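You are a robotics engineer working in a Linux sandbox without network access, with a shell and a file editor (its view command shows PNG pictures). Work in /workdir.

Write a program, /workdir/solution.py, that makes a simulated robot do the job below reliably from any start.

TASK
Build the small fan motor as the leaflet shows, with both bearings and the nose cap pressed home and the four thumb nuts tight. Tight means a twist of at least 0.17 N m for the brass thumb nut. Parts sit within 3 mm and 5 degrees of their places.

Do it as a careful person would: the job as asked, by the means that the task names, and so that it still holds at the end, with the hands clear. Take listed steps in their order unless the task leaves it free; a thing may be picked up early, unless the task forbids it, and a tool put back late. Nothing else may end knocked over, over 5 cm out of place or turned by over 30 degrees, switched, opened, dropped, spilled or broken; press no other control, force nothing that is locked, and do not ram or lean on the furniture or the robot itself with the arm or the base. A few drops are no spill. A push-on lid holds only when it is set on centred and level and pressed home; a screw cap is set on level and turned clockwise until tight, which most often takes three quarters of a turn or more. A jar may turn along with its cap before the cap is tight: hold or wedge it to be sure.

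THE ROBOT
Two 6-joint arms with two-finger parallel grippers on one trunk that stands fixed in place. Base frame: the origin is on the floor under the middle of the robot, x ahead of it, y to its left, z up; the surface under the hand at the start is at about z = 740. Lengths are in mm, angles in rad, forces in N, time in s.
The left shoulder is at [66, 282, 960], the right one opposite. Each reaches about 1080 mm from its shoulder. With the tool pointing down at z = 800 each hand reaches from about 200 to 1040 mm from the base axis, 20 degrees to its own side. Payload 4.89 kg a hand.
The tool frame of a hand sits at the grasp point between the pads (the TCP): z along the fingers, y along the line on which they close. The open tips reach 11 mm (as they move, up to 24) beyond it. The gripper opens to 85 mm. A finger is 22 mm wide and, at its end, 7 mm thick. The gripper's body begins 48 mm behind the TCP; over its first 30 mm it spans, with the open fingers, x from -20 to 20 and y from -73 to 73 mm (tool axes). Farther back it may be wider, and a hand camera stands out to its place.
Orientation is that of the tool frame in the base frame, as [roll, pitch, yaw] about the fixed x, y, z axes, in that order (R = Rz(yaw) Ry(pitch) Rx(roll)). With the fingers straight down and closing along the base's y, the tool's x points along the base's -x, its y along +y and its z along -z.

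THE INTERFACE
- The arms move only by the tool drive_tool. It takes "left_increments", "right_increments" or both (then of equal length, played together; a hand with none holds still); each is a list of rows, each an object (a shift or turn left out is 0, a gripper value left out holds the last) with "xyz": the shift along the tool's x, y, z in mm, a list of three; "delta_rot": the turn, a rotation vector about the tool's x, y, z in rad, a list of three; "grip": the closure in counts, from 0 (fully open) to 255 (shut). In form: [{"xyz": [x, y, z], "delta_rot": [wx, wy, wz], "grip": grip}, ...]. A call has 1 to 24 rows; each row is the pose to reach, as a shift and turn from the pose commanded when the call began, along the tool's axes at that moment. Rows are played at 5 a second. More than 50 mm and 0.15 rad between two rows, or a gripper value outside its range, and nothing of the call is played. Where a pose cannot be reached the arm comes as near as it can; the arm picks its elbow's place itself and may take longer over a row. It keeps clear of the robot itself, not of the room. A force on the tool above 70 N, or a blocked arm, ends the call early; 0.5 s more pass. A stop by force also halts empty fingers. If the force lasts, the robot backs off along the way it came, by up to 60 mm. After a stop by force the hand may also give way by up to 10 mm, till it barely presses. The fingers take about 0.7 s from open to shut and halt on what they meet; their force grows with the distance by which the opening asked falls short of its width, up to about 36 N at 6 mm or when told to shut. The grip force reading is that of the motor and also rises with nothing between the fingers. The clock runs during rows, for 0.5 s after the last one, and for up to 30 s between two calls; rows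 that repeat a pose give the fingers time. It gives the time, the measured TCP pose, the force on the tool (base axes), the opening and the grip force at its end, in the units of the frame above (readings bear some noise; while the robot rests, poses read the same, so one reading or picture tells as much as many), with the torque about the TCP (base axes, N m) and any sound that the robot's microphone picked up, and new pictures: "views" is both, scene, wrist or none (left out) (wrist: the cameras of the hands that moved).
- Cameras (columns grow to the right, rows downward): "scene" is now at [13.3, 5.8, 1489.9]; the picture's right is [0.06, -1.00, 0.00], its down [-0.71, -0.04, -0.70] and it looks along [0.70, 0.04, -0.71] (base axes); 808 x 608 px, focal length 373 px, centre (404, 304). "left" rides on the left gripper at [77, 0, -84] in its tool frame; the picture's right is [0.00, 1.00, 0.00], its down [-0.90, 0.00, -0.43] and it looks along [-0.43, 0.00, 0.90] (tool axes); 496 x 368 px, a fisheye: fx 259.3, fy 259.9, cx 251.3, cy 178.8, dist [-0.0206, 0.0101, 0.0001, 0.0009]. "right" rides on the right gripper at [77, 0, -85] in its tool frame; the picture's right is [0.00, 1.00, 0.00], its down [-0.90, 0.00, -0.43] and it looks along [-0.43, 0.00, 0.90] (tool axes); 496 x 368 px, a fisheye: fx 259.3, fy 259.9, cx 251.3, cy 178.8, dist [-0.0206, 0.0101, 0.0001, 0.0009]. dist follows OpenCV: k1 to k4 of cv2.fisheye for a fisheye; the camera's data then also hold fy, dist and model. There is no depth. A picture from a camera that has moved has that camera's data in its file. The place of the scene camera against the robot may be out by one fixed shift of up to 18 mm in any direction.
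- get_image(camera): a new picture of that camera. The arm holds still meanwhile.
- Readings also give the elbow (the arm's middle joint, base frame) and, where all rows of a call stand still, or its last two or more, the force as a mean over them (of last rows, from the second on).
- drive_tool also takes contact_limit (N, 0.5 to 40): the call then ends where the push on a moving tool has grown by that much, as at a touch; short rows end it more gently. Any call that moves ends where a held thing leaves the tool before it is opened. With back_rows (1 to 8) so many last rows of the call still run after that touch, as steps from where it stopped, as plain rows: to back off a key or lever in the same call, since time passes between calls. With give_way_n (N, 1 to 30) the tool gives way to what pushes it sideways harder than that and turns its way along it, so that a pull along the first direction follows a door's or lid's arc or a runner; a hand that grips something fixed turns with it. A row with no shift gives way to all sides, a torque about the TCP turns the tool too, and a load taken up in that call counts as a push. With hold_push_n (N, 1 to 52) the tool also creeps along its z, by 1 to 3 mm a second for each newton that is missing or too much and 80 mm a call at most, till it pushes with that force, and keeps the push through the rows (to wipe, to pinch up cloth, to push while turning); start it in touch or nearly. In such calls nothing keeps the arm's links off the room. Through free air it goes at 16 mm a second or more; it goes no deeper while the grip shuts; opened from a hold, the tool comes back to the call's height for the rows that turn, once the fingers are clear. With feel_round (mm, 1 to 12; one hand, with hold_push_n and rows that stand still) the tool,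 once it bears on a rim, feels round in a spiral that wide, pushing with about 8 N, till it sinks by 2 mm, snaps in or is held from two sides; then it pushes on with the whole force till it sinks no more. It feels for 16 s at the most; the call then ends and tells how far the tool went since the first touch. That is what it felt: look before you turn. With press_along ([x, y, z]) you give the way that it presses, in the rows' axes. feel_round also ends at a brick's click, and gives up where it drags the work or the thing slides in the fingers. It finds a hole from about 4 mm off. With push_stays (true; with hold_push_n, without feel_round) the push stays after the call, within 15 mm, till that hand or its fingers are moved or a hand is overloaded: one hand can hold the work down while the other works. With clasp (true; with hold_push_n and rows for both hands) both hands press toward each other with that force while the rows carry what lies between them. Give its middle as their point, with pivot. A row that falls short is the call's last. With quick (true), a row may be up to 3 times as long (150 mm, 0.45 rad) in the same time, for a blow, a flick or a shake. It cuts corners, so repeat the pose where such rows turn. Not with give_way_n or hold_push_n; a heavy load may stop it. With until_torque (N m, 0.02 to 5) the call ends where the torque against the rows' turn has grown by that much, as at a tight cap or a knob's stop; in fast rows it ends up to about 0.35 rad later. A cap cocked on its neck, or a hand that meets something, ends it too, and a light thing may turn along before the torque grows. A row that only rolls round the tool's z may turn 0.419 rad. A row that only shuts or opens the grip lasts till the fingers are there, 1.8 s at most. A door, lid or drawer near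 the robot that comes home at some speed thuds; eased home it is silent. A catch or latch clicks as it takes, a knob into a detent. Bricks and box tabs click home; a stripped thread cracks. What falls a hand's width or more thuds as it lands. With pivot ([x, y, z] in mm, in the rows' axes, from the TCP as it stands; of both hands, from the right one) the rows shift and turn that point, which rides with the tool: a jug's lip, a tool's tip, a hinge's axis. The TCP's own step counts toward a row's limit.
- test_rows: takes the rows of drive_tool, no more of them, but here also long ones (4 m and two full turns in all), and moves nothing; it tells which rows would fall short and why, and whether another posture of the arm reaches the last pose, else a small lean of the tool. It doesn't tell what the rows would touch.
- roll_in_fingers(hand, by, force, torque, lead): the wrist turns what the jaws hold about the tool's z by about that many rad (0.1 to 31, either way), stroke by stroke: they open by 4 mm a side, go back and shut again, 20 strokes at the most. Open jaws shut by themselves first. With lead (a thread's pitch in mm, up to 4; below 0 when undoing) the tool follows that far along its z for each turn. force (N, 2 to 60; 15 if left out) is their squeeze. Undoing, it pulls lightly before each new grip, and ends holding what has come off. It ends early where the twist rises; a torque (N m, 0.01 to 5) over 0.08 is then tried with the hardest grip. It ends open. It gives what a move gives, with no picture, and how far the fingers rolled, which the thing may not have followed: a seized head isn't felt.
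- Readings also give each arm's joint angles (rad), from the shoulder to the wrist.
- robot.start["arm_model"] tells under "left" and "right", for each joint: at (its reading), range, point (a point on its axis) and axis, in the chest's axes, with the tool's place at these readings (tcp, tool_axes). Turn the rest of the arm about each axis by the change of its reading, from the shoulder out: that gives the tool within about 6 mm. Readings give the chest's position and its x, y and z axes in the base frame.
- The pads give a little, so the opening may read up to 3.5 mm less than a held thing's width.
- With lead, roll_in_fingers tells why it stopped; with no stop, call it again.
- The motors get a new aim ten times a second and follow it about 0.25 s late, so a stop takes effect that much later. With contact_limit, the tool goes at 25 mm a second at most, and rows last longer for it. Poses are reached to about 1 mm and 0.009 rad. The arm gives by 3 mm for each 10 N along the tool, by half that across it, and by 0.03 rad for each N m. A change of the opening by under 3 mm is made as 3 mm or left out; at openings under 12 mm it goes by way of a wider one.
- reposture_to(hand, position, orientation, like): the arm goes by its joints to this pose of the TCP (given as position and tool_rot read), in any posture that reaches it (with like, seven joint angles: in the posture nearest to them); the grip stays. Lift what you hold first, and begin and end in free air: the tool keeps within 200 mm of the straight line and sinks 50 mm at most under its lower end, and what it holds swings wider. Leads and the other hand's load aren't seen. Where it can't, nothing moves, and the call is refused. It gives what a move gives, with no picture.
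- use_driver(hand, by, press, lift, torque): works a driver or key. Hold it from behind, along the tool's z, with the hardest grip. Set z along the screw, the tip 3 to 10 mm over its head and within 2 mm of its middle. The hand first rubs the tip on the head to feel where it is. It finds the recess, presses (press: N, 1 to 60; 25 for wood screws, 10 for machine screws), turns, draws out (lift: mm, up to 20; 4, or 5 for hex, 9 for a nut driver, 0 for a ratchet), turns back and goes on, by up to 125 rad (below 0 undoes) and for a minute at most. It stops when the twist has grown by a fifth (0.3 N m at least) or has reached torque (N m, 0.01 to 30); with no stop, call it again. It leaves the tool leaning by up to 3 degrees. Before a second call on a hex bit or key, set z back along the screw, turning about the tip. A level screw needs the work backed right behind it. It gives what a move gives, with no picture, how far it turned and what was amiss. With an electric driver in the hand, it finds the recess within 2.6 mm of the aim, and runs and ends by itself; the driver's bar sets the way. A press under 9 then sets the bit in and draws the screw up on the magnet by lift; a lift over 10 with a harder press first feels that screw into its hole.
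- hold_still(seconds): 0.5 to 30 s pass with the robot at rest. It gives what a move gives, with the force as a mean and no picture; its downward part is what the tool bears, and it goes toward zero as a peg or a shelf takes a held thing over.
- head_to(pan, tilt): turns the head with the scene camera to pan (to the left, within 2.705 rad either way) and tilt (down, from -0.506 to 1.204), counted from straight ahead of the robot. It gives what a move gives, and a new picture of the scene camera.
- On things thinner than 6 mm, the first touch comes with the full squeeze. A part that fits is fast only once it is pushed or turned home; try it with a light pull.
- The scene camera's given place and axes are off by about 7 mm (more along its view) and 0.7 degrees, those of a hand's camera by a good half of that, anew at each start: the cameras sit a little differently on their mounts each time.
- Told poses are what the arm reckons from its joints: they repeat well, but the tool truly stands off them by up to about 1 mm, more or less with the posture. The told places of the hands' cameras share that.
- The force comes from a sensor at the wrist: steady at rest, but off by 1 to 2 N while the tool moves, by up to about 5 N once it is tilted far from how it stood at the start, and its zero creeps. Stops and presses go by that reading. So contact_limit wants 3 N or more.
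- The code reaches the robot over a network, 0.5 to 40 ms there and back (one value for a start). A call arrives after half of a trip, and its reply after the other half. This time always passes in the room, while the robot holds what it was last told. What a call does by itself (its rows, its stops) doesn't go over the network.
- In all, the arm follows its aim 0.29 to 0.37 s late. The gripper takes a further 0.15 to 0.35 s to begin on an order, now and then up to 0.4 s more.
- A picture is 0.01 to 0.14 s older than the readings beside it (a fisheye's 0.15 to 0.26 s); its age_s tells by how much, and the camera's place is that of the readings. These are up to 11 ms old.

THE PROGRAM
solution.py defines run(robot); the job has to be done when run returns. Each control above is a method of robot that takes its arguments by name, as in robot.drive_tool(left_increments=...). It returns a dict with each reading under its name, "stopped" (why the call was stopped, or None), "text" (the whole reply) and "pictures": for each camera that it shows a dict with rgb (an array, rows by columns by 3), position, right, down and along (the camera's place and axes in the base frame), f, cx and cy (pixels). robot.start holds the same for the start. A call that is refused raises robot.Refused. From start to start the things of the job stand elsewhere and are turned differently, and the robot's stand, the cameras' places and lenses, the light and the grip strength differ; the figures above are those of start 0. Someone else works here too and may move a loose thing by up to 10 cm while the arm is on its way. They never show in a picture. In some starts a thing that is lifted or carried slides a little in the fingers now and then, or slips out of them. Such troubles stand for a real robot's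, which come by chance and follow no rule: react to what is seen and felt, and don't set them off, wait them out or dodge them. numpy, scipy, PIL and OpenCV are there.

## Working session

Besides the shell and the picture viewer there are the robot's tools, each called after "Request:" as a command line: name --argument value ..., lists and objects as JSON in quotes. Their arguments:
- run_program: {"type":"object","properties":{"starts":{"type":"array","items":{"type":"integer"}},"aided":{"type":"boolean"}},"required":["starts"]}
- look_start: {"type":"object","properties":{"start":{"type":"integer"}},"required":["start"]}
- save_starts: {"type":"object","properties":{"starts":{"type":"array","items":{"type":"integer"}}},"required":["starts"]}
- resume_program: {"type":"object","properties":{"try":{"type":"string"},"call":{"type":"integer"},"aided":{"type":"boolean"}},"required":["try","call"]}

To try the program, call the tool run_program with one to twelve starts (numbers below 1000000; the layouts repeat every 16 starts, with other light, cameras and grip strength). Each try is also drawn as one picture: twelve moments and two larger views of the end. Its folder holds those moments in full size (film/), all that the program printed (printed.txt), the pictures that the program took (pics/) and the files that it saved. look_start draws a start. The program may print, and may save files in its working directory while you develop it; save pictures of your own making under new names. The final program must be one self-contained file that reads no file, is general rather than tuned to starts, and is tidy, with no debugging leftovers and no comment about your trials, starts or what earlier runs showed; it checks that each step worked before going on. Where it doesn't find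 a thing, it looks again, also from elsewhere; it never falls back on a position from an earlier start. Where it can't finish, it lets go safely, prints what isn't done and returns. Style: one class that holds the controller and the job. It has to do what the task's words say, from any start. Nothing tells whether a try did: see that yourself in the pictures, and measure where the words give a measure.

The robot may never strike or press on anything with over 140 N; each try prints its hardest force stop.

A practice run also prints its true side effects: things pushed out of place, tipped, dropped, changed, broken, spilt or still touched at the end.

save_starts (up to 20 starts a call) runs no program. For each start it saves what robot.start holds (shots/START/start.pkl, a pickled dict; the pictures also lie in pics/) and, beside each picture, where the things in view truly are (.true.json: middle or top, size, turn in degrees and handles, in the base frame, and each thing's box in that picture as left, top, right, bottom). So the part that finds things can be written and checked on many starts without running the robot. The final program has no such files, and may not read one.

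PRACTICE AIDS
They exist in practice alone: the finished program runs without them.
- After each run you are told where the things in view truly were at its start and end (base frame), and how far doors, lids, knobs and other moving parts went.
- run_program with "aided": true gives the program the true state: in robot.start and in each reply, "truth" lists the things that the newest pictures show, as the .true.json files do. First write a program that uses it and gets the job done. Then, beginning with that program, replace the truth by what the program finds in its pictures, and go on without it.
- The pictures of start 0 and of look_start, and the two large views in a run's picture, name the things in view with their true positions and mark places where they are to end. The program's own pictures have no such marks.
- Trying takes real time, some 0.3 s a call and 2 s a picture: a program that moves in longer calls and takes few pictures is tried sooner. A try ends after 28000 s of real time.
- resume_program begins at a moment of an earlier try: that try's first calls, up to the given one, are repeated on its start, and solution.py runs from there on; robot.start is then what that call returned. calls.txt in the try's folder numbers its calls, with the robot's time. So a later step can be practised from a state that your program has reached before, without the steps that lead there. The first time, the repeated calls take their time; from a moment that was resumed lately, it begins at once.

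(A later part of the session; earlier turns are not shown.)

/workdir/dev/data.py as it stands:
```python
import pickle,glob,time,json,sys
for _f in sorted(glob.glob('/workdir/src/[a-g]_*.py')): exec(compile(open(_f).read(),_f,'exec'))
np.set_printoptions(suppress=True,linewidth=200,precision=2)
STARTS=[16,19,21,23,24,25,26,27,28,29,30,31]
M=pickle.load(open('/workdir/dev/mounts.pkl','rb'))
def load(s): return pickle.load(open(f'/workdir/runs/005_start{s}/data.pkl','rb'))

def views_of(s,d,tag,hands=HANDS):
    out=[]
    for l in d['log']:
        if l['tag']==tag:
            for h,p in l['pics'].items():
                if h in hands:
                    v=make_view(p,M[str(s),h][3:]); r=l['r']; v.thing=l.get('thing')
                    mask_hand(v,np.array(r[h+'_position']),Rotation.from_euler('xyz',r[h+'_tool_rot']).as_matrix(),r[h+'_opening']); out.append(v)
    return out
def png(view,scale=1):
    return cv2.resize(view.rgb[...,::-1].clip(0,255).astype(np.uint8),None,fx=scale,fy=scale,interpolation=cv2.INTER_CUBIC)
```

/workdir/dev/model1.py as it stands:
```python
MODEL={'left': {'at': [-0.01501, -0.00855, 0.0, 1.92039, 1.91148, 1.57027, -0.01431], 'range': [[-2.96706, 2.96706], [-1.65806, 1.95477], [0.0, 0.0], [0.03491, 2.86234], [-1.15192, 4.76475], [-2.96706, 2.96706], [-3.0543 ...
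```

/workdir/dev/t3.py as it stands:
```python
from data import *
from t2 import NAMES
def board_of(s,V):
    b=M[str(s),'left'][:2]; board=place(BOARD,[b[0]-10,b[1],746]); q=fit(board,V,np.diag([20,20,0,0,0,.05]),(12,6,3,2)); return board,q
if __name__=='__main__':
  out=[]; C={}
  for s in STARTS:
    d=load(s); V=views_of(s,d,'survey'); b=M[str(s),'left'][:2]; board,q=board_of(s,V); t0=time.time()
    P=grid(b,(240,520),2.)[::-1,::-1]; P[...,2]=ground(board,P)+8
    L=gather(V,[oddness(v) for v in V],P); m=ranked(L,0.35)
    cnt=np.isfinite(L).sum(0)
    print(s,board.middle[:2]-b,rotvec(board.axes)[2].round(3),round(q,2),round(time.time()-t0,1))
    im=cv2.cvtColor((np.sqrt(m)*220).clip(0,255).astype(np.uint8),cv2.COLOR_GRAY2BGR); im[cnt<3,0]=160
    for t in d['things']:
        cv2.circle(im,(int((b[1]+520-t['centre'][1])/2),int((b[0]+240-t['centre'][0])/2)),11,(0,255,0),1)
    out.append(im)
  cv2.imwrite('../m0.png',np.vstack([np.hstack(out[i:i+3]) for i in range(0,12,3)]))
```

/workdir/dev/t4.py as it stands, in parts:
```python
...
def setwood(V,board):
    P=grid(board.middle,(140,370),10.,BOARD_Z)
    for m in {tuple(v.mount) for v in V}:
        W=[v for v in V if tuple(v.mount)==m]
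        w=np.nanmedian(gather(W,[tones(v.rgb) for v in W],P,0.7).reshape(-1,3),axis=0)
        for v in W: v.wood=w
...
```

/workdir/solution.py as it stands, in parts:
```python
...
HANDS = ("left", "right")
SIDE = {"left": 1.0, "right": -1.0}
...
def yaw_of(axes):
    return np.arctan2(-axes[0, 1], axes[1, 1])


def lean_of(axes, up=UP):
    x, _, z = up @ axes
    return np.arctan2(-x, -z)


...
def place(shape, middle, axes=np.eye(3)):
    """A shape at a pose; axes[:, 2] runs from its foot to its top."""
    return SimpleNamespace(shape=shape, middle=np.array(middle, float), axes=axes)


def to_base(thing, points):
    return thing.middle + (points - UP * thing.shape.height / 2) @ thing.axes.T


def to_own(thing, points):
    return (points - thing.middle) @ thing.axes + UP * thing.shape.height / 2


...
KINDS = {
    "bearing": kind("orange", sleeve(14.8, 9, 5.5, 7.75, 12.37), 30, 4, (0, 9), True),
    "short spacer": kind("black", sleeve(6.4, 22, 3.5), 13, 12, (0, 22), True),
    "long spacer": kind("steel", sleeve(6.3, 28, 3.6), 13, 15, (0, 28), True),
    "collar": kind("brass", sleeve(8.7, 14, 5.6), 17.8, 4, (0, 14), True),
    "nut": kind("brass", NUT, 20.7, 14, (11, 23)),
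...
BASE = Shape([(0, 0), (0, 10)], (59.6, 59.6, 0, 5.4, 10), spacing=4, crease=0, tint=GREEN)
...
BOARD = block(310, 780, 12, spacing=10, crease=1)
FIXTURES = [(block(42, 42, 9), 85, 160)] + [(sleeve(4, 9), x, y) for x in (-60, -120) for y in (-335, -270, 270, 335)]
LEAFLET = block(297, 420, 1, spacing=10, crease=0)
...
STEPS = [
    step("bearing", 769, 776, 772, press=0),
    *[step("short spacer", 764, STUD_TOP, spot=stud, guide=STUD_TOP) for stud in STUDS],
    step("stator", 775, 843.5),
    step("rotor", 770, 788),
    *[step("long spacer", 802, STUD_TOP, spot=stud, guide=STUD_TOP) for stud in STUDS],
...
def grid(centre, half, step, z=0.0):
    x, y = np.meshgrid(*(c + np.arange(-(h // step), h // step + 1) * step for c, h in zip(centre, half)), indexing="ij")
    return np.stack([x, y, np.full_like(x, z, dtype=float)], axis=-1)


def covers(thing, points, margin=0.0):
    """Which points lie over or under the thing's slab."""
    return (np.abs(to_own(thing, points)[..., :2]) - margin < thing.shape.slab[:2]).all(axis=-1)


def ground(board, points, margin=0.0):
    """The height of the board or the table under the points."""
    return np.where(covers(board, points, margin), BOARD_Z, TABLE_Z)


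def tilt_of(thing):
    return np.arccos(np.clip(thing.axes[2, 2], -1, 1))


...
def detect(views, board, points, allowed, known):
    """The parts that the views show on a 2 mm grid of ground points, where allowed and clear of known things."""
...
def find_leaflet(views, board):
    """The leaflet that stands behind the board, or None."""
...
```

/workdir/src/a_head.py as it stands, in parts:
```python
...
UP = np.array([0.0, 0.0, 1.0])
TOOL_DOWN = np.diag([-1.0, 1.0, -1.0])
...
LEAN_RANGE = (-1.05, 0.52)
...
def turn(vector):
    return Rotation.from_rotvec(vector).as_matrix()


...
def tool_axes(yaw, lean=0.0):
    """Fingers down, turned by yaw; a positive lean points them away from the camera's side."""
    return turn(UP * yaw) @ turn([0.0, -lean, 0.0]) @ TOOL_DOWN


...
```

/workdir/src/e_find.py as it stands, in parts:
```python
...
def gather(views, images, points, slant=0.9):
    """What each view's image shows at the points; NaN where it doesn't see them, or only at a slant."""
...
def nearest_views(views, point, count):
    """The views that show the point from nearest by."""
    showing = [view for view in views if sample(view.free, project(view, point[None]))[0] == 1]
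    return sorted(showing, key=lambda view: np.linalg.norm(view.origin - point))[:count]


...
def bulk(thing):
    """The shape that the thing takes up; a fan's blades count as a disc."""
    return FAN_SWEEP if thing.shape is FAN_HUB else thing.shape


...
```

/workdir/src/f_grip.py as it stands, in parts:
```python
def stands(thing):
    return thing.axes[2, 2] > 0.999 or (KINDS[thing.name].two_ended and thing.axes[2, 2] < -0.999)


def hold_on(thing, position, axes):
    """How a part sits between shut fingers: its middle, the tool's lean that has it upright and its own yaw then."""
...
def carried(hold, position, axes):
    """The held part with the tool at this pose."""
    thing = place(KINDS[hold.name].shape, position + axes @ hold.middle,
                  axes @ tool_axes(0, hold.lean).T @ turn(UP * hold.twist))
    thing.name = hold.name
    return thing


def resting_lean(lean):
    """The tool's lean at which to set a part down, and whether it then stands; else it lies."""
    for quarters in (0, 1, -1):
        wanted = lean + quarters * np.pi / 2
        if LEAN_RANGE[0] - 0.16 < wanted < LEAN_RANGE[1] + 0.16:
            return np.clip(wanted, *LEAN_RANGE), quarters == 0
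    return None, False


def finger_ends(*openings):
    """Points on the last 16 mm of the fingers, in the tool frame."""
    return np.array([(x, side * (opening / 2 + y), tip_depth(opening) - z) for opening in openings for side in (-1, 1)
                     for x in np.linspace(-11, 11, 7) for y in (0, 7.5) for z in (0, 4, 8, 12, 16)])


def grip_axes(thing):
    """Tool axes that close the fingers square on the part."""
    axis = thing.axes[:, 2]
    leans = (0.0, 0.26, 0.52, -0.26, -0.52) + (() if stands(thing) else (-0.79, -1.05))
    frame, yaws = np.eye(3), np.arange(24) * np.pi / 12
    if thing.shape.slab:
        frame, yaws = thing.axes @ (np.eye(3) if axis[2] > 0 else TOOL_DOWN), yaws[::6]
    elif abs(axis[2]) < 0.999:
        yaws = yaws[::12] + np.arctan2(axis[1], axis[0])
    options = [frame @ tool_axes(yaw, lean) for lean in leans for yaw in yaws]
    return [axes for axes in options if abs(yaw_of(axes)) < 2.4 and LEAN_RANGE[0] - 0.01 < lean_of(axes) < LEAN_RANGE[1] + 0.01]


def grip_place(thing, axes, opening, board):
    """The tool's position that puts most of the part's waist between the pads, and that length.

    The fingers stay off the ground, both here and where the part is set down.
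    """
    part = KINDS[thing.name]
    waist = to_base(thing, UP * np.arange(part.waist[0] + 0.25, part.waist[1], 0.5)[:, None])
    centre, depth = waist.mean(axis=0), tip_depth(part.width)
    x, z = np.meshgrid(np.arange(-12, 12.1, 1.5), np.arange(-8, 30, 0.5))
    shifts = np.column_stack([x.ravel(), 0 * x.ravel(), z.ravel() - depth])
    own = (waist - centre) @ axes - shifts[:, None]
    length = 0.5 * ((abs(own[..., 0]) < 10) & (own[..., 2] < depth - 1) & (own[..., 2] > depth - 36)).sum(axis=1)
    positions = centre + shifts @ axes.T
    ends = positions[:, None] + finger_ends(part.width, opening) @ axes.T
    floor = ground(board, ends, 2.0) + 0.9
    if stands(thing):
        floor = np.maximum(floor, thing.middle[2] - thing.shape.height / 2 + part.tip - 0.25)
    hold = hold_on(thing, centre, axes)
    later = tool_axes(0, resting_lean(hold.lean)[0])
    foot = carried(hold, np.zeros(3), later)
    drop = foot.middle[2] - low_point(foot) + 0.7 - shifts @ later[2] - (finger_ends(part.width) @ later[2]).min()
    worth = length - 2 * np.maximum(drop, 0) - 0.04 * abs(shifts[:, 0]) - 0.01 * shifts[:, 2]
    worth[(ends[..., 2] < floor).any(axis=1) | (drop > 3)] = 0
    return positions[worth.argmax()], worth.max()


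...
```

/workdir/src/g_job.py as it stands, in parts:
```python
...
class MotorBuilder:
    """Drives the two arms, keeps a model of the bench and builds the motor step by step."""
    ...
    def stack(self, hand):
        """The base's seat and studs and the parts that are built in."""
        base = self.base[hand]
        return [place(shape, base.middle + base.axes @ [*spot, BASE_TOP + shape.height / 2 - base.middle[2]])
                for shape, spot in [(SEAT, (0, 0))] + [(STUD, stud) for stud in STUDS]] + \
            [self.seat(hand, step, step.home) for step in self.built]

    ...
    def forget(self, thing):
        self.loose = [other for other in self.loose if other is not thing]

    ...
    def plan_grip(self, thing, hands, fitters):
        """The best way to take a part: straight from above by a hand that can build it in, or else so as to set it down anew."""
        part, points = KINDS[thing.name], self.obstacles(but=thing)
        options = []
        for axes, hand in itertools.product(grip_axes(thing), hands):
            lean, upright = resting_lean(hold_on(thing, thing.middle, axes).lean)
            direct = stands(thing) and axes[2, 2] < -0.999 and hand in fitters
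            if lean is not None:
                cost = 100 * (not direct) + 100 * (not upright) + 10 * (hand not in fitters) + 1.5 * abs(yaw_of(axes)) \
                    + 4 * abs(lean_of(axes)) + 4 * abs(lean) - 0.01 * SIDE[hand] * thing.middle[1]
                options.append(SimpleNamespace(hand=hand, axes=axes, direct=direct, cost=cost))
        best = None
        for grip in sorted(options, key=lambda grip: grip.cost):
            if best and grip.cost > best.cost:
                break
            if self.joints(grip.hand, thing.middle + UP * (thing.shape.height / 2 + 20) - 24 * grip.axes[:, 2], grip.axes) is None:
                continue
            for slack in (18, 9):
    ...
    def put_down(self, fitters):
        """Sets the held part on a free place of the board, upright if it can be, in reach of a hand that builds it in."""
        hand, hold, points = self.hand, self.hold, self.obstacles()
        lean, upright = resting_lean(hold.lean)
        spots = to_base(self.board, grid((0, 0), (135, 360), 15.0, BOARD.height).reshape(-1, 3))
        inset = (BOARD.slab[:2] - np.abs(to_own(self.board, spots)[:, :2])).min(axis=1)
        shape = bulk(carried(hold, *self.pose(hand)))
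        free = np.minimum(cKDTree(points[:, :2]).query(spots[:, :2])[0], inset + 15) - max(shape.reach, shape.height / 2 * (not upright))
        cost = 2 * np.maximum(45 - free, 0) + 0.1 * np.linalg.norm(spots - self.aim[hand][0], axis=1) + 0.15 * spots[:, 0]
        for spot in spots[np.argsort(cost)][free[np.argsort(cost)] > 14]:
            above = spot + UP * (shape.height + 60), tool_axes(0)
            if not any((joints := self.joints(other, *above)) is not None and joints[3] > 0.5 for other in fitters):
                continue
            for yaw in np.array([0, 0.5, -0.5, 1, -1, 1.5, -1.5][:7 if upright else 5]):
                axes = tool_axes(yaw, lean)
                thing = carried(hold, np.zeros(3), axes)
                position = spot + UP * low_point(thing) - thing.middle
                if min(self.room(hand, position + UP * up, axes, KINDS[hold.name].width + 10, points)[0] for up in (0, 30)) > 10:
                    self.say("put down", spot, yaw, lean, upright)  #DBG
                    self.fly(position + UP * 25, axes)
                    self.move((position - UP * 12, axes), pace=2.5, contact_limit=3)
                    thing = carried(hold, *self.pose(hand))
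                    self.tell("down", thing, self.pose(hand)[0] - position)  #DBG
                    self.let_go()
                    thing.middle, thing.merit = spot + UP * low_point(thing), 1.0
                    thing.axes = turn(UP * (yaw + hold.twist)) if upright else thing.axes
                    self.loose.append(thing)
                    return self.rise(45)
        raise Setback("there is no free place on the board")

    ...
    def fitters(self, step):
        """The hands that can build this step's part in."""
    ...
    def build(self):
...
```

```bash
        """The tool's pose that has the held part upright at its place, with its foot at that height."""
        axes = self.base[hand].axes @ tool_axes(yaw, hold.lean)
        return self.seat(hand, step, foot).middle - axes @ hold.middle, axes

    def lowest(self, step, hold):
        """How far down the part can be led before its guide would meet the palm."""
        return max(step.rest, step.guide - 49.5 - hold.middle[2] - KINDS[step.name].shape.height / 2)

    def way_in(self, hand, step, hold):
        """The yaw at which this hand has most room to build the part in, or None."""
        part, foot = KINDS[step.name], self.lowest(step, hold)
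        points, middle = self.obstacles(), self.seat(hand, step, foot).middle
        points = points[(np.linalg.norm((points - middle)[:, :2], axis=1) > 9) & (points[:, 2] > foot + part.tip + 1)]
        options = []
        for yaw in wrap(np.arange(part.turns or 24) * 2 * np.pi / (part.turns or 24) - hold.twist):
            gap, _ = self.room(hand, *self.tool_pose(hand, step, hold, yaw, foot + 8), min(part.width + 10, 85), points)
            joints = self.joints(hand, *self.tool_pose(hand, step, hold, yaw, step.mouth + 6))
            if abs(yaw) < 2.4 and gap > 3 and joints is not None:
                options.append((min(gap, 12) - 1.5 * abs(yaw), yaw))
        return max(options)[1] if options else None

    def fitters(self, step):
        """The hands that can build this step's part in."""
        part = KINDS[step.name]
        hold = SimpleNamespace(name=step.name, lean=0.0, twist=0.0,
                               middle=UP * (tip_depth(part.width) + part.tip - part.shape.height / 2))
        hands = [hand for hand in HANDS if self.way_in(hand, step, hold) is not None]
        elbow = {hand: self.joints(hand, *self.tool_pose(hand, step, hold, self.way_in(hand, step, hold), step.mouth + 6))[3] for hand in hands}
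        return [hand for hand in hands if elbow[hand] > min(0.45, max(elbow.values()) - 0.01)]

    def foot(self):
        """Where the held part's foot is."""
        return to_base(carried(self.hold, *self.pose(self.hand)), np.zeros(3))

    def insert(self, step):
        """Leads the held part down into its place, giving way and feeling round where it catches."""
        hand = self.hand
        yaw = self.way_in(hand, step, self.hold)
        if yaw is None:
            raise Setback(f"the {step.name} cannot be brought in as it is held")
        top = cloud(self.stack(hand))[:, 2].max()
        for _ in range(2):
            view = self.look_from(*self.eased(hand, *self.tool_pose(hand, step, self.hold, yaw, top + 12)))
            self.check_hold(view)
            if self.follow_base(view):
                break
        self.move(self.tool_pose(hand, step, self.hold, yaw, min(top, step.mouth + 25) + 8) if top <= step.mouth + 25 else self.eased(hand, *self.tool_pose(hand, step, self.hold, yaw, top + 12)), pace=8)
        self.move(self.tool_pose(hand, step, self.hold, yaw, step.mouth + 5), pace=5, contact_limit=5)
        lowest, felt, last = self.lowest(step, self.hold), False, np.inf
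        aside = (self.seat(hand, step, 0).middle - self.foot()) * [1, 1, 0]
        self.tell("mouth", carried(self.hold, *self.pose(hand)), aside, yaw)  #DBG
        self.shift(aside * (self.foot()[2] < step.mouth + 8), rest=0)
        for _ in range(8):
            self.shift(UP * (lowest - 4 * (lowest == step.rest) - self.foot()[2]), pace=3, contact_limit=5)
            foot = self.foot()[2]
            self.say("lowered", foot, lowest, self.state[hand + "_ft_force"])  #DBG
            if foot < lowest + 2.2:
                return
            if foot > last - 1.5:
                if felt:
                    break
                self.shift(0, rest=4, hold_push_n=10, feel_round=4)
                self.say("FELT", self.foot(), self.state["text"][-300:])  #DBG
                felt = True
            else:
                self.shift(np.clip(0.15 * np.array(self.state[hand + "_ft_force"]), -0.8, 0.8) * [1, 1, 0] + UP * 1.5)
            last = foot
        if self.foot()[2] > step.mouth - 14:
            self.rise(top + 12 - self.foot()[2], pace=6)
            raise Setback(f"the {step.name} does not go in")

    def centred(self, step, tips, opening):
        """The tool's pose over the middle of a step's place, with the fingertips at that height."""
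        middle = self.seat(self.hand, step, 0).middle
        return np.r_[middle[:2], tips + tip_depth(opening)], tool_axes(yaw_of(self.aim[self.hand][1]))

    def press(self, step):
        """Presses a push fit home with the fingertips."""
        top = step.home + KINDS[step.name].shape.height
        self.move(self.centred(step, top + 12, step.press), pace=8)
        self.shift(0, opening=step.press, rest=3)
        self.move(self.centred(step, top - 4, step.press), pace=3, contact_limit=5)
        for force in (20, 37):
            self.shift(0, rest=7, hold_push_n=force)
            self.say("press", force, self.pose(self.hand)[0][2] - tip_depth(step.press) - top, self.state[self.hand + "_ft_force"])  #DBG
        proud = self.pose(self.hand)[0][2] - tip_depth(step.press) - top
        self.shift(UP * 12, pace=6)
        if abs(proud) > 3:
            raise Setback(f"the {step.name} does not press home")

    def tighten(self, step):
        """Runs a thumb nut down its stud until it is tight."""
        hand, part = self.hand, KINDS[step.name]
        self.move(self.centred(step, step.rest + part.tip, part.width), pace=3)
        for _ in range(7):
            self.state.update(self.robot.roll_in_fingers(hand=hand, by=30, force=15, torque=0.25, lead=1.0))
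            self.aim[hand] = self.pose(hand)
            self.say("roll", self.state.get("fingers rolled"), self.state.get("strokes"), self.pose(hand)[0], self.state[hand + "_joint angles"][-1], self.state["stopped"])  #DBG
            if self.state["stopped"]:
                break
        if "torque" not in (self.state["stopped"] or ""):
            raise Setback("the nut does not come tight")

    def clear_stack(self, **options):
        top = cloud(self.stack(self.hand))[:, 2].max()
        self.rise(top + 40 - self.aim[self.hand][0][2], **options)

    def confirm(self, step):
        """Checks by sight that the part sits in its place."""
        thing, view = self.seat(self.hand, step, step.home), self.view(self.hand)
        shifts = np.vstack([grid((0, 0), (1, 1), 1.0, z).reshape(-1, 3) for z in (-1.5, 0, 1.5)])
        self.tell("confirm", thing, merit_of(thing, [view], shifts).max(), support(thing, [view])[1])  #DBG

    def attempt(self, step):
        """Tries one step; tells whether it is done or the part has only been set down in a better way."""
        fitters = self.fitters(step)
        if not fitters:
            raise Setback(f"neither hand reaches the place of the {step.name}")
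        if not self.take(step.name, fitters):
            self.put_down(fitters)
            return False
        self.insert(step)
        self.let_go()
        self.built.append(step)
        try:
            if step.press is not None:
                self.press(step)
            if step.name == "nut":
                self.tighten(step)
        except Setback as setback:
            self.say("UNHANDLED", setback)  #DBG
        self.clear_stack(views="wrist")
        self.confirm(step)
        return True

    def recover(self, step, setback):
        """Frees the working hand after a setback and looks for a part that has fallen."""
        if self.hold:
            self.put_down(self.fitters(step) or HANDS)
        elif "slipped" in str(setback):
            near = self.pose(self.hand)[0]
            self.shift(0, opening=KINDS[step.name].width + 10, rest=2)
            self.rise(30)
            self.search(near)

    def prepare(self):
        """Clears the view, finds the base, calibrates both hands' cameras on it and surveys the bench."""
        self.play({hand: self.route(hand, [self.park_pose(hand)]) for hand in HANDS}, opening=85, views="scene")
        places = green_places(self.state["pictures"]["scene"])[:2]
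        places += [np.array([x, 0.0, BOARD_Z]) for x in (700, 580, 820)]
        for hand in HANDS:
            self.calibrate(hand, [base.middle for base in self.base.values()] + places)
        self.survey()

    def build(self):
        self.prepare()
        for step in STEPS[len(self.built):]:
            setback = None
            for _ in range(14):
                self.say("=== STEP", STEPS.index(step), step.name)  #DBG
                try:
                    if setback:
                        last, setback = setback, None
                        self.recover(step, last)
                    if self.attempt(step):
                        break
                except Setback as trouble:
                    self.say("SETBACK", trouble)  #DBG
                    setback = trouble
            else:
                raise setback or Setback(f"the {step.name} could not be set upright")
        self.use(None)


def run(robot):
    builder = MotorBuilder(robot)
    try:
        builder.build()
        print("The motor is built.")
    except (Setback, robot.Refused) as trouble:
        print(f"Stopped: {trouble}. Not done: {', '.join(step.name for step in STEPS[len(builder.built):])}.")
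E
cat > dev/harness.py <<'E'


import pickle, time, traceback, io
np.set_printoptions(suppress=True, linewidth=250, precision=2)
_NAMES = {'short spacer': 'short spacer', 'long spacer': 'long spacer', 'shaft collar': 'collar', 'sealed bearing': 'bearing', 'brass thumb nut': 'nut',
          'wound stator': 'stator', 'motor front plate': 'plate', 'cage rotor': 'rotor', 'blue fan': 'fan'}
_log = open('log.txt', 'w'); _views = open('views.pkl', 'wb'); _n = dict(calls=0, views=0, t0=time.time())
def _fmt(a):
    if isinstance(a, (float, np.floating)): return '%.2f' % a
    if isinstance(a, (tuple, list)): return '(' + ' '.join(map(_fmt, a)) + ')'
    if isinstance(a, SimpleNamespace): return ' '.join(f'{k}={_fmt(v)}' for k, v in vars(a).items())
    return str(a).replace('\n', '|')
def _say(self, *a):
    print(f"c{_n['calls']} v{_n['views']} t{self.state['time_s']:.0f}", *map(_fmt, a), file=_log, flush=True)
def _tell(self, tag, thing, *a):
    near = [t for t in self.state.get('truth', []) if _NAMES.get(t['name'], t['name']).endswith(thing.name) and np.linalg.norm(t['centre'] - thing.middle) < 40]
    t = min(near, key=lambda t: np.linalg.norm(t['centre'] - thing.middle)) if near else None
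    _say(self, tag, thing.name, thing.middle.round(1), 'tilt %.0f' % np.degrees(tilt_of(thing)), 'm', getattr(thing, 'merit', 0.0),
         f"[true {(t['centre'] - thing.middle).round(1)} t{t['tilt']}]" if t else '', *a)
    pickle.dump(dict(tag=tag, n=_n['views'], name=thing.name, middle=thing.middle.copy(), axes=thing.axes.copy(), true=t, hold=self.hold and vars(self.hold),
                     base={h: (b.middle, b.axes) for h, b in self.base.items()}, board=self.board and (self.board.middle, self.board.axes),
                     wood=self.wood, built=len(self.built)), _views); _views.flush()
def _keep(self, view, hand):
    _n['views'] += 1
    pic = dict(self.state['pictures'][hand]); pic['rgb'] = cv2.imencode('.png', pic['rgb'])[1]
    pickle.dump(dict(tag='view', n=_n['views'], pic=pic, hand=hand, mount=self.mount[hand], pose=self.pose(hand), opening=self.state[hand + '_opening'],
                     truth=self.state.get('truth')), _views); _views.flush()
MotorBuilder.say, MotorBuilder.tell, MotorBuilder.keep = _say, _tell, _keep
class _Counted:
    def __init__(self, robot): self._r = robot
    def __getattr__(self, k):
        v = getattr(self._r, k)
        if k in ('start', 'Refused') or not callable(v): return v
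        def f(**kw):
            r = v(**kw); _n['calls'] += 1; return r
        return f
_run = run
def run(robot):
    try: _run(_Counted(robot))
    except Exception: print(traceback.format_exc()[-700:]); traceback.print_exc(file=_log); _log.flush()
    print('real %.0f s cpu %.0f s' % (time.time() - _n['t0'], time.process_time()))
E
cat > build.py <<'E'
import glob,sys
text=''.join(open(f).read() for f in sorted(glob.glob('/workdir/src/[a-z]_*.py')))
if 'final' in sys.argv:
    text=''.join(l for l in text.splitlines(True) if '#DBG' not in l)
else:
    text+=open('/workdir/dev/harness.py').read()
    for f in sys.argv[1:]: text+=open(f).read()
open('/workdir/solution.py','w').write(text); compile(text,'solution.py','exec'); print(len(text.splitlines()),'lines')
E
sed -i 's/\[a-e\]_/[a-g]_/' dev/data.py; python3 build.py; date
```

```text
1469 lines
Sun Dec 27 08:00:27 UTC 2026
```

```bash
cd /workdir
cd dev; cat > t14.py <<'E'
from data import *
from t3 import board_of
from t4 import setwood
out={}
for s in STARTS[int(sys.argv[1])::2]:
    d=load(s); V=views_of(s,d,'survey'); b=M[str(s),'left'][:2]; board,q=board_of(s,V); t0=time.time(); setwood(V,board)
    lf=find_leaflet(V,board); base=place(BASE,[*b,757])
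    fixed=[place(sh,to_base(board,np.array([*sp,12+sh.height/2])),board.axes) for sh,*sp in FIXTURES]
    P=grid(b,(230,510),2.); P[...,2]=ground(board,P)
    own=to_own(lf,P); ok=~covers(base,P,4)&(P[...,0]>b[0]-210)&((own[...,2]>4)|(abs(own[...,1])>215))
    T=detect(V,board,P,ok,fixed[:1])
    print(s,round(time.time()-t0),{n:[round(float(t.merit),2) for t in T if t.name==n] for n in KINDS},flush=True)
    out[s]=dict(b=b,board=(board.middle,board.axes),lf=(lf.middle,lf.axes),T=[(t.name,t.middle,t.axes,t.merit) for t in T])
pickle.dump(out,open(f'D{sys.argv[1]}.pkl','wb'))
E
(python3 t14.py 0 > o0.txt 2>&1 &  python3 t14.py 1 > o1.txt 2>&1; wait); cat o0.txt o1.txt | tr -d "'" | cut -c1-330
cat > t15.py <<'E'
from data import *
from model1 import MODEL
D={**pickle.load(open('D0.pkl','rb')),**pickle.load(open('D1.pkl','rb'))}
def builder(s):
    st={'arm_model':MODEL,'chest position':[.1,.1,959.9],'chest axes':np.eye(3).tolist()}
    for h in HANDS: st.update({h+'_position':[500,SIDE[h]*470,990],h+'_tool_rot':[np.pi,0,np.pi],h+'_joint angles':[0]*7})
    B=MotorBuilder(SimpleNamespace(start=st)); d=D[s]
    B.base={h:place(BASE,[*d['b'],757]) for h in HANDS}; B.board=place(BOARD,*d['board']); B.leaflet=place(LEAFLET,*d['lf'])
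    B.fixed=[place(sh,to_base(B.board,np.array([*sp,12+sh.height/2])),B.board.axes) for sh,*sp in FIXTURES]
    for n,m,a,me in d['T']:
        t=place(KINDS[n].shape,m,a); t.name=n; t.merit=me; B.loose.append(t)
    return B
if __name__=='__main__':
  for s in STARTS[int(sys.argv[1])::2]:
    B=builder(s); t0=time.time(); txt=f'== {s} {D[s]["b"].round()} '; F=''
    for st in STEPS:
        f=B.fitters(st); F+=''.join(h[0] for h in f)+' '
        c=[t for t in B.loose if t.name==st.name]
        if not c: txt+=f'\n  NO {st.name}'; B.built.append(st); continue
        t=max(c,key=lambda t:t.merit); g=B.plan_grip(t,HANDS,f)
        if g is None: txt+=f'\n  NOGRIP {st.name} {t.middle.round()} tilt {np.degrees(tilt_of(t)):.0f}'
        elif (not g.direct and not stands(t)) or g.info[0]<6 or abs(lean_of(g.axes))>.1:
            h=hold_on(t,g.position,g.axes)
            txt+=f'\n  {st.name} {t.middle.round()} tilt {np.degrees(tilt_of(t)):.0f} {g.hand} d={g.direct} yaw {yaw_of(g.axes):.2f} lean {lean_of(g.axes):.2f}->{resting_lean(h.lean)[0]:.2f} {resting_lean(h.lean)[1]} w{g.opening:.0f} {np.array(g.info)}'
        elif not g.direct: F=F[:-1]+'* '
        B.forget(t); B.built.append(st)
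    print(txt,'\n ',F,round(time.time()-t0),'s',flush=True)
E
(python3 t15.py 0 > o0.txt 2>&1 &  python3 t15.py 1 > o1.txt 2>&1; wait); cat o0.txt o1.txt
```

```text
16 57 {bearing: [0.85, 0.69], short spacer: [0.8, 0.78, 0.78, 0.72], long spacer: [0.7, 0.69, 0.67, 0.56, 0.32, 0.27, 0.27], collar: [0.76], nut: [0.75, 0.75, 0.73, 0.68], cap: [0.66], fan: [0.44], stator: [0.71], plate: [0.81], rotor: [0.62]}
21 49 {bearing: [0.84, 0.8], short spacer: [0.79, 0.76, 0.76, 0.59], long spacer: [0.7, 0.68, 0.54, 0.42], collar: [0.76], nut: [0.78, 0.76, 0.76, 0.7], cap: [], fan: [0.48], stator: [0.72], plate: [0.83], rotor: [0.56]}
24 44 {bearing: [0.83, 0.5], short spacer: [0.74, 0.71, 0.7, 0.49], long spacer: [0.72, 0.72, 0.7, 0.69, 0.27], collar: [0.75], nut: [0.78, 0.78, 0.77, 0.73], cap: [0.64], fan: [0.52], stator: [0.68], plate: [0.83], rotor: [0.58]}
26 51 {bearing: [0.63, 0.59], short spacer: [0.79, 0.77, 0.76, 0.64], long spacer: [0.72, 0.69, 0.67, 0.66, 0.29, 0.26], collar: [0.75], nut: [0.76, 0.76, 0.75, 0.75], cap: [0.78], fan: [0.49], stator: [0.69], plate: [0.84], rotor: [0.62]}
28 44 {bearing: [0.83, 0.79], short spacer: [0.78, 0.78, 0.75, 0.73], long spacer: [0.68, 0.62, 0.61, 0.43, 0.27], collar: [0.78], nut: [0.78, 0.77, 0.75, 0.7], cap: [0.67], fan: [0.47], stator: [0.72], plate: [0.77], rotor: [0.54]}
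30 54 {bearing: [0.88, 0.79], short spacer: [0.78, 0.72, 0.69, 0.6], long spacer: [0.73, 0.71, 0.71, 0.64, 0.34, 0.26], collar: [0.79], nut: [0.78, 0.75, 0.75, 0.69], cap: [0.83, 0.27], fan: [0.51], stator: [0.7], plate: [0.83], rotor: [0.63]}
19 51 {bearing: [0.85, 0.74], short spacer: [0.77, 0.74, 0.68, 0.63], long spacer: [0.7, 0.7, 0.65, 0.55, 0.3, 0.28, 0.28, 0.26], collar: [0.61], nut: [0.77, 0.77, 0.73, 0.71], cap: [0.46, 0.29], fan: [0.48], stator: [0.71], plate: [0.81], rotor: [0.61]}
23 40 {bearing: [0.85, 0.73], short spacer: [0.78, 0.76, 0.73, 0.71], long spacer: [0.7, 0.68, 0.63, 0.38, 0.26], collar: [0.75, 0.44], nut: [0.75, 0.75, 0.74], cap: [0.82], fan: [0.5], stator: [0.7], plate: [0.82], rotor: [0.61]}
25 49 {bearing: [0.8, 0.53], short spacer: [0.78, 0.78, 0.68, 0.5], long spacer: [0.69, 0.67, 0.66, 0.64, 0.31, 0.28], collar: [0.79], nut: [0.74, 0.73, 0.73, 0.67], cap: [0.82], fan: [0.51], stator: [0.71], plate: [0.79], rotor: [0.62]}
27 52 {bearing: [0.87, 0.86], short spacer: [0.8, 0.78, 0.72, 0.71], long spacer: [0.76, 0.74, 0.74, 0.73, 0.26], collar: [0.77], nut: [0.79, 0.72, 0.57, 0.52], cap: [0.82], fan: [0.51], stator: [0.7], plate: [0.84], rotor: [0.6]}
29 44 {bearing: [0.83, 0.79], short spacer: [0.78, 0.75, 0.73, 0.71], long spacer: [0.68, 0.67, 0.67, 0.65, 0.27, 0.26], collar: [0.78], nut: [0.77, 0.74, 0.73, 0.64], cap: [0.57], fan: [0.49], stator: [0.64], plate: [0.67], rotor: [0.58]}
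31 44 {bearing: [0.84, 0.78], short spacer: [0.79, 0.79, 0.71, 0.7], long spacer: [0.72, 0.69, 0.65, 0.64, 0.29], collar: [0.72], nut: [0.76, 0.76, 0.75, 0.56], cap: [0.82], fan: [0.5], stator: [0.69], plate: [0.83], rotor: [0.59]}
== 16 [810.  30.] 
  bearing [641. 337. 754.] tilt 50 left d=False yaw -0.04 lean 0.52->-0.36 True w48 [20.    5.92  2.27]
  nut [935. -34. 764.] tilt 0 right d=False yaw 0.26 lean 0.52->0.52 True w39 [9.92 7.35 0.89]
  nut [ 606. -332.  752.] tilt 180 right d=False yaw 0.26 lean -1.05->0.52 False w39 [10.85  6.68  1.01]
  cap [ 971. -309.  751.] tilt 90 right d=False yaw -0.20 lean 0.26->0.26 False w40 [20.   15.21  0.81] 
  lr lr l lr lr lr lr lr l* lr lr lr lr lr l* lr lr lr lr lr  20 s
== 21 [ 710. -121.] 
  short spacer [646. 284. 746.] tilt 90 left d=False yaw 1.44 lean -1.05->0.52 True w31 [14.6   9.56  1.73]
  long spacer [ 523. -296.  746.] tilt 90 right d=False yaw -0.00 lean 0.52->-1.05 True w31 [20.    9.69  2.55]
  NO cap 
  lr lr lr lr r lr lr lr lr lr r lr lr lr lr lr r lr lr lr  14 s
== 24 [660. -20.] 
  short spacer [793. 381. 746.] tilt 90 left d=False yaw 1.49 lean -1.05->0.52 True w31 [14.6   9.56  1.15]
  bearing [811.  59. 753.] tilt 45 left d=False yaw -0.00 lean -0.26->0.52 True w48 [13.19  6.34  0.43] 
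  lr lr lr lr lr lr lr lr lr lr lr lr lr lr lr lr lr lr lr lr  15 s
== 26 [ 710. -120.] 
  bearing [703. 274. 754.] tilt 53 left d=False yaw 1.57 lean -0.26->0.52 True w48 [14.19  6.09  1.71]
  short spacer [575. 290. 746.] tilt 90 left d=False yaw 1.67 lean -1.05->0.52 True w31 [14.6   9.56  2.12]
  bearing [541. 178. 754.] tilt 57 left d=False yaw 0.01 lean 0.52->-0.48 True w48 [20.    5.95  2.36] 
  lr lr lr lr r lr lr lr lr lr r lr lr lr lr lr r lr lr lr  14 s
== 28 [810.  30.] 
  short spacer [678. 398. 763.] tilt 0 left d=True yaw -0.52 lean -0.00->0.00 True w31 [5.57 9.25 1.8 ]
  long spacer [ 675. -378.  746.] tilt 90 right d=False yaw 1.48 lean 0.52->-1.05 True w31 [20.    9.69  1.84]
  cap [1026. -307.  751.] tilt 90 right d=False yaw -0.05 lean 0.52->-1.05 True w40 [20.   10.39  0.84] 
  lr lr l lr r* lr lr lr l* lr r lr lr lr l* lr r lr lr lr  19 s
== 30 [810.  30.]  
  lr lr l lr lr lr lr lr l* lr lr lr lr lr l* lr lr lr lr lr  19 s
== 19 [661.  30.] 
  bearing [485. 283. 750.] tilt 35 left d=False yaw 0.00 lean 0.26->-0.35 True w48 [20.    6.49  2.51]
  collar [780. 437. 749.] tilt 90 left d=False yaw 1.62 lean -1.05->0.52 True w36 [15.54  5.19  1.27]
  NOGRIP cap [ 829. -245.  751.] tilt 90 
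  lr lr lr lr lr lr lr lr lr lr lr lr lr lr lr lr lr lr lr lr  15 s
== 23 [710. -70.] 
  long spacer [ 533. -298.  746.] tilt 90 right d=False yaw -0.08 lean 0.52->-1.05 True w31 [20.    9.69  2.51]
  bearing [659. 326. 754.] tilt 43 left d=False yaw 1.54 lean -0.79->-0.04 True w48 [20.    7.08  1.81]
  NO nut 
  lr lr lr lr lr lr lr lr lr lr lr lr lr lr lr lr lr lr lr lr  14 s
== 25 [810. -20.] 
  short spacer [961. 333. 751.] tilt 0 left d=False yaw -0.00 lean 0.26->0.26 True w31 [20.    8.83  0.87]
  bearing [962. 105. 751.] tilt 41 left d=False yaw -0.00 lean 0.52->-0.33 False w48 [20.    6.91  0.87] 
  lr lr l lr r lr lr lr l* lr r lr lr lr l* lr r lr lr lr  19 s
== 27 [610.  30.] 
  NOGRIP nut [ 818. -135.  750.] tilt 72
  nut [ 622. -413.  750.] tilt 90 right d=False yaw 0.55 lean -1.05->0.52 True w39 [14.95 12.    1.09] 
  lr lr lr lr lr lr lr lr lr lr lr lr lr lr lr lr lr lr lr lr  15 s
== 29 [659. -21.] 
  plate [ 821. -397.  758.] tilt 12 right d=False yaw 0.15 lean -0.20->0.00 True w85 [20.    3.84  1.02]
  cap [ 867. -137.  751.] tilt 90 right d=False yaw 0.15 lean 0.52->-1.05 True w40 [20.   10.39  1.39] 
  lr lr lr lr lr lr lr lr lr lr lr lr lr lr lr lr lr lr lr lr  18 s
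== 31 [ 760. -120.] 
  bearing [899.  11. 757.] tilt 0 right d=False yaw 0.26 lean 0.26->0.26 True w48 [20.    3.37  0.61] 
  lr lr r lr r* lr r lr r lr r lr r lr r lr r r* r r  19 s
```

```bash
cd /workdir; python3 - <<'E'
p='src/f_grip.py'; s=open(p).read()
old=s[s.index("def resting_lean("):s.index("def finger_ends")]
new='''def resting_lean(hold):
    """The tool's lean at which to set a part down, whether it then stands or else lies, and by how much it tips."""
    profile = bulk(carried(hold, UP, TOOL_DOWN)).profile
    steady = max(0.6 * np.arctan2(profile[profile[:, 1] == 0, 0].max(), profile[:, 1].max() / 2), 0.1)
    for quarters, most in ((0, steady), (1, 0.2), (-1, 0.2)):
        wanted = hold.lean + quarters * np.pi / 2
        lean = np.clip(wanted, *LEAN_RANGE)
        if abs(lean - wanted) < most:
            return lean, quarters == 0, abs(lean - wanted)
    return None, False, 0.0


'''
s=s.replace(old,new)
s=s.replace("resting_lean(hold.lean)[0]","resting_lean(hold)[0]")
old=s[s.index("    frame, yaws = np.eye(3), np"):s.index("def grip_place")]
new='''    frames, yaws = [np.eye(3)], np.arange(24) * np.pi / 12
    if thing.shape.slab:
        frames, yaws = [thing.axes @ (np.eye(3) if axis[2] > 0 else TOOL_DOWN)], yaws[::6]
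    elif abs(axis[2]) < 0.999:
        frames, yaws = turn(np.outer((0, 0.2, -0.2, 0.4, -0.4), axis)), yaws[::12] + np.arctan2(axis[1], axis[0])
    options = [frame @ tool_axes(yaw, lean) for frame in frames for lean in leans for yaw in yaws]
    return [axes for axes in options if abs(yaw_of(axes)) < 2.4 and LEAN_RANGE[0] - 0.03 < lean_of(axes) < LEAN_RANGE[1] + 0.05]


'''
s=s.replace(old,new)
s=s.replace('''        floor = np.maximum(floor, thing.middle[2] - thing.shape.height / 2 + part.tip - 0.25)
''','''        tip = part.tip if axes[2, 2] < -0.999 else part.waist[0]
        floor = np.maximum(floor, thing.middle[2] - thing.shape.height / 2 + tip - 0.25)
''')
open(p,'w').write(s)
p='src/g_job.py'; s=open(p).read()
s=s.replace("lean, upright = resting_lean(hold_on(thing, thing.middle, axes).lean)","lean, upright, tipping = resting_lean(hold_on(thing, thing.middle, axes))")
s=s.replace("+ 4 * abs(lean_of(axes)) + 4 * abs(lean) - 0.01","+ 4 * abs(lean_of(axes)) + 4 * abs(lean) + 40 * tipping + 30 * abs(axes[2, 1]) - 0.01")
s=s.replace("lean, upright = resting_lean(hold.lean)","lean, upright, _ = resting_lean(hold)")
open(p,'w').write(s)
E
cd dev; sed -i 's/resting_lean(h.lean)\[0\]:.2f} {resting_lean(h.lean)\[1\]}/resting_lean(h)[0]:.2f} {resting_lean(h)[1]} tip {resting_lean(h)[2]:.2f} roll {g.axes[2,1]:.2f}/' t15.py
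(python3 t15.py 0 > o0.txt 2>&1 &  python3 t15.py 1 > o1.txt 2>&1; wait); cat o0.txt o1.txt | grep -v '^  lr'
cat > t16.py <<'E'
from t15 import *
from t4 import setwood
s=21; B=builder(s); d=load(s); V=views_of(s,d,'survey'); setwood(V,B.board)
p=np.r_[D[s]['b']+[198,-287],740]; print(to_own(B.leaflet,p), to_base(B.leaflet,np.array([[-148.5,-210,0],[-148.5,210,0]])))
W=nearest_views(V,p,4); print(len(W)); cv2.imwrite('../m0.png',np.hstack([png(v) for v in W[:3]]))
E
python3 t16.py
```

```text
== 16 [810.  30.] 
  bearing [641. 337. 754.] tilt 50 left d=False yaw -0.04 lean 0.52->-0.36 True tip 0.00 roll 0.00 w48 [20.    5.92  2.27]
  nut [ 789. -227.  764.] tilt 0 left d=False yaw -0.26 lean 0.52->0.52 True tip 0.00 roll 0.00 w39 [20.   10.39  0.69]
  nut [935. -34. 764.] tilt 0 right d=False yaw 0.26 lean 0.26->0.26 True tip 0.00 roll 0.00 w39 [20.   10.38  0.5 ]
  nut [ 606. -332.  752.] tilt 180 right d=False yaw 0.26 lean -1.05->0.52 False tip 0.00 roll 0.00 w39 [10.85  6.68  1.01]
  cap [ 971. -309.  751.] tilt 90 right d=False yaw -0.20 lean 0.26->-1.05 True tip 0.26 roll 0.00 w40 [20.   13.44  0.82] 
== 21 [ 710. -121.] 
  short spacer [646. 284. 746.] tilt 90 left d=False yaw 1.44 lean -1.05->0.52 True tip 0.00 roll 0.00 w31 [14.6   9.56  1.73]
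  long spacer [ 523. -296.  746.] tilt 90 right d=False yaw -0.00 lean 0.52->-1.05 True tip 0.00 roll 0.00 w31 [20.    9.69  2.55]
  NO cap 
== 24 [660. -20.] 
  short spacer [793. 381. 746.] tilt 90 left d=False yaw 1.49 lean -1.05->0.52 True tip 0.00 roll 0.00 w31 [14.6   9.56  1.15]
  bearing [811.  59. 753.] tilt 45 left d=False yaw -0.00 lean -0.26->0.52 True tip 0.01 roll 0.00 w48 [13.19  6.34  0.43] 
== 26 [ 710. -120.] 
  bearing [703. 274. 754.] tilt 53 left d=False yaw 1.57 lean -0.79->0.13 True tip 0.00 roll 0.00 w48 [16.47  6.15  1.72]
  short spacer [575. 290. 746.] tilt 90 left d=False yaw 1.67 lean -1.05->0.52 True tip 0.00 roll 0.00 w31 [14.6   9.56  2.12]
  bearing [541. 178. 754.] tilt 57 left d=False yaw 0.01 lean 0.52->-0.48 True tip 0.00 roll 0.00 w48 [20.    5.95  2.36] 
== 28 [810.  30.] 
  short spacer [678. 398. 763.] tilt 0 left d=True yaw -0.52 lean -0.00->0.00 True tip 0.00 roll 0.00 w31 [5.57 9.25 1.8 ]
  short spacer [691. 450. 751.] tilt 0 left d=False yaw -0.00 lean 0.26->0.26 True tip 0.00 roll 0.00 w31 [15.8  19.84  1.95]
  long spacer [ 675. -378.  746.] tilt 90 right d=False yaw 1.48 lean 0.52->-1.05 True tip 0.00 roll 0.00 w31 [20.    9.69  1.84]
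  nut [ 766. -303.  764.] tilt 0 right d=False yaw -0.00 lean 0.26->0.26 True tip 0.00 roll 0.00 w39 [20.   10.38  1.67]
  cap [1026. -307.  751.] tilt 90 right d=False yaw -0.05 lean 0.52->-1.05 True tip 0.00 roll 0.00 w40 [20.   10.39  0.84] 
== 30 [810.  30.] 
  nut [ 834. -386.  752.] tilt 0 right d=False yaw -0.00 lean 0.26->0.26 True tip 0.00 roll 0.00 w39 [20.    9.83  1.47] 
== 19 [661.  30.] 
  bearing [485. 283. 750.] tilt 35 left d=False yaw 0.00 lean 0.26->-0.35 True tip 0.00 roll 0.00 w48 [20.    6.49  2.51]
  collar [780. 437. 749.] tilt 90 left d=False yaw -1.52 lean 0.26->-1.05 True tip 0.26 roll 0.00 w36 [20.   13.84  1.45]
  NOGRIP cap [ 829. -245.  751.] tilt 90 
== 23 [710. -70.] 
  long spacer [ 533. -298.  746.] tilt 90 right d=False yaw -0.08 lean 0.52->-1.05 True tip 0.00 roll 0.00 w31 [20.    9.69  2.51]
  bearing [659. 326. 754.] tilt 43 left d=False yaw 1.54 lean -0.79->-0.04 True tip 0.00 roll 0.00 w48 [20.    7.08  1.81]
  NO nut 
== 25 [810. -20.] 
  short spacer [961. 333. 751.] tilt 0 left d=False yaw -0.00 lean 0.26->0.26 True tip 0.00 roll 0.00 w31 [20.   19.84  0.88]
  bearing [962. 105. 751.] tilt 41 left d=False yaw -0.00 lean 0.26->0.52 True tip 0.46 roll 0.00 w48 [20.    7.4   0.49]
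  nut [ 722. -419.  752.] tilt 0 right d=False yaw -1.31 lean -0.26->-0.26 True tip 0.00 roll 0.00 w39 [20.    9.95  1.59] 
== 27 [610.  30.] 
  nut [ 818. -135.  750.] tilt 72 right d=False yaw -0.73 lean -0.82->-0.47 False tip 0.00 roll 0.37 w30 [3.13 3.79 0.77]
  nut [ 622. -413.  750.] tilt 90 right d=False yaw 0.55 lean -1.05->0.52 True tip 0.00 roll 0.00 w39 [14.95 12.    1.09] 
== 29 [659. -21.] 
  plate [ 821. -397.  758.] tilt 12 right d=False yaw 0.15 lean -0.20->0.00 True tip 0.00 roll 0.03 w85 [20.    3.84  1.02]
  cap [ 867. -137.  751.] tilt 90 right d=False yaw 0.15 lean 0.52->-1.05 True tip 0.00 roll 0.00 w40 [20.   10.39  1.39] 
== 31 [ 760. -120.] 
  short spacer [756. 266. 763.] tilt 0 right d=False yaw 0.26 lean 0.52->0.52 True tip 0.00 roll 0.00 w31 [20.   18.92  0.66]
  bearing [899.  11. 757.] tilt 0 right d=False yaw 0.26 lean 0.26->0.26 True tip 0.00 roll 0.00 w48 [20.    6.34  0.61]
  collar [878. 268. 759.] tilt 0 left d=False yaw -0.00 lean 0.26->0.26 True tip 0.00 roll 0.00 w36 [20.   10.89  1.24] 
[-135.89 -195.23  -51.01] [[ 853.74 -405.67  746.08]
 [ 983.35   -6.24  738.62]]
3
```

View /workdir/m0.png

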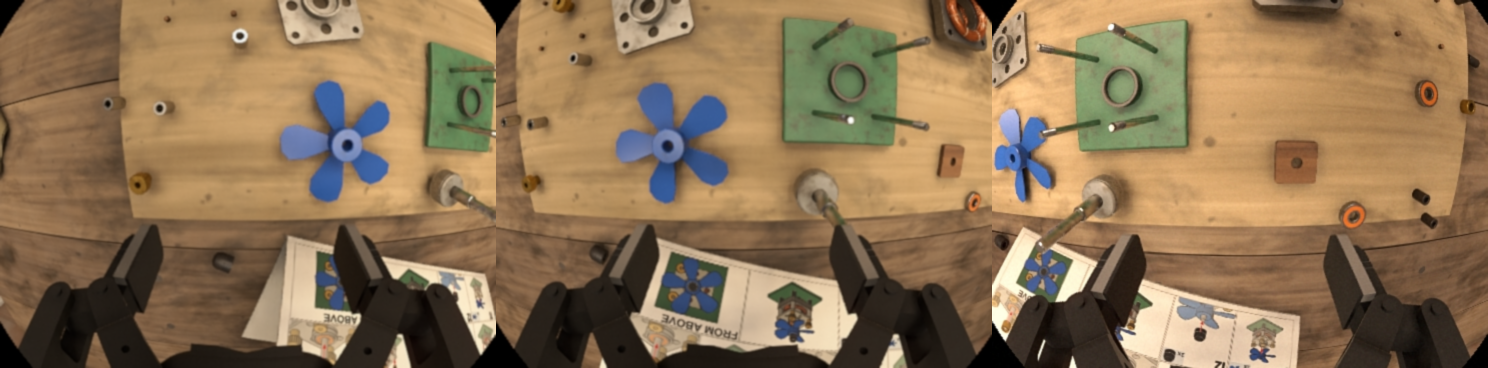

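```bash
cd /workdir/dev; cat > t17.py <<'E'
from t15 import *
from t4 import setwood
out=[]
for s in STARTS:
    B=builder(s); d=load(s); V=views_of(s,d,'survey'); lf=B.leaflet
    # rectified face
    u,w=np.meshgrid(np.arange(-160,160,2.),np.arange(260,-260,-2.),indexing='ij')
    P=to_base(lf,np.stack([u,w,0*u+1],-1))[::-1]
    L=gather(V,[v.rgb for v in V],P,3); im=np.nan_to_num(np.nanmedian(L,0))[...,::-1].clip(0,255).astype(np.uint8).copy()
    cv2.rectangle(im,(25,5),(235,154),(0,0,255),1); cv2.putText(im,str(s),(3,14),0,.5,(0,255,255),1); out.append(im)
cv2.imwrite('../m0.png',cv2.resize(np.vstack([np.hstack(out[i:i+4]) for i in (0,4,8)]),None,fx=1.4,fy=1.4))
E
python3 t17.py 2>/dev/null
```

```text
(no output)
```

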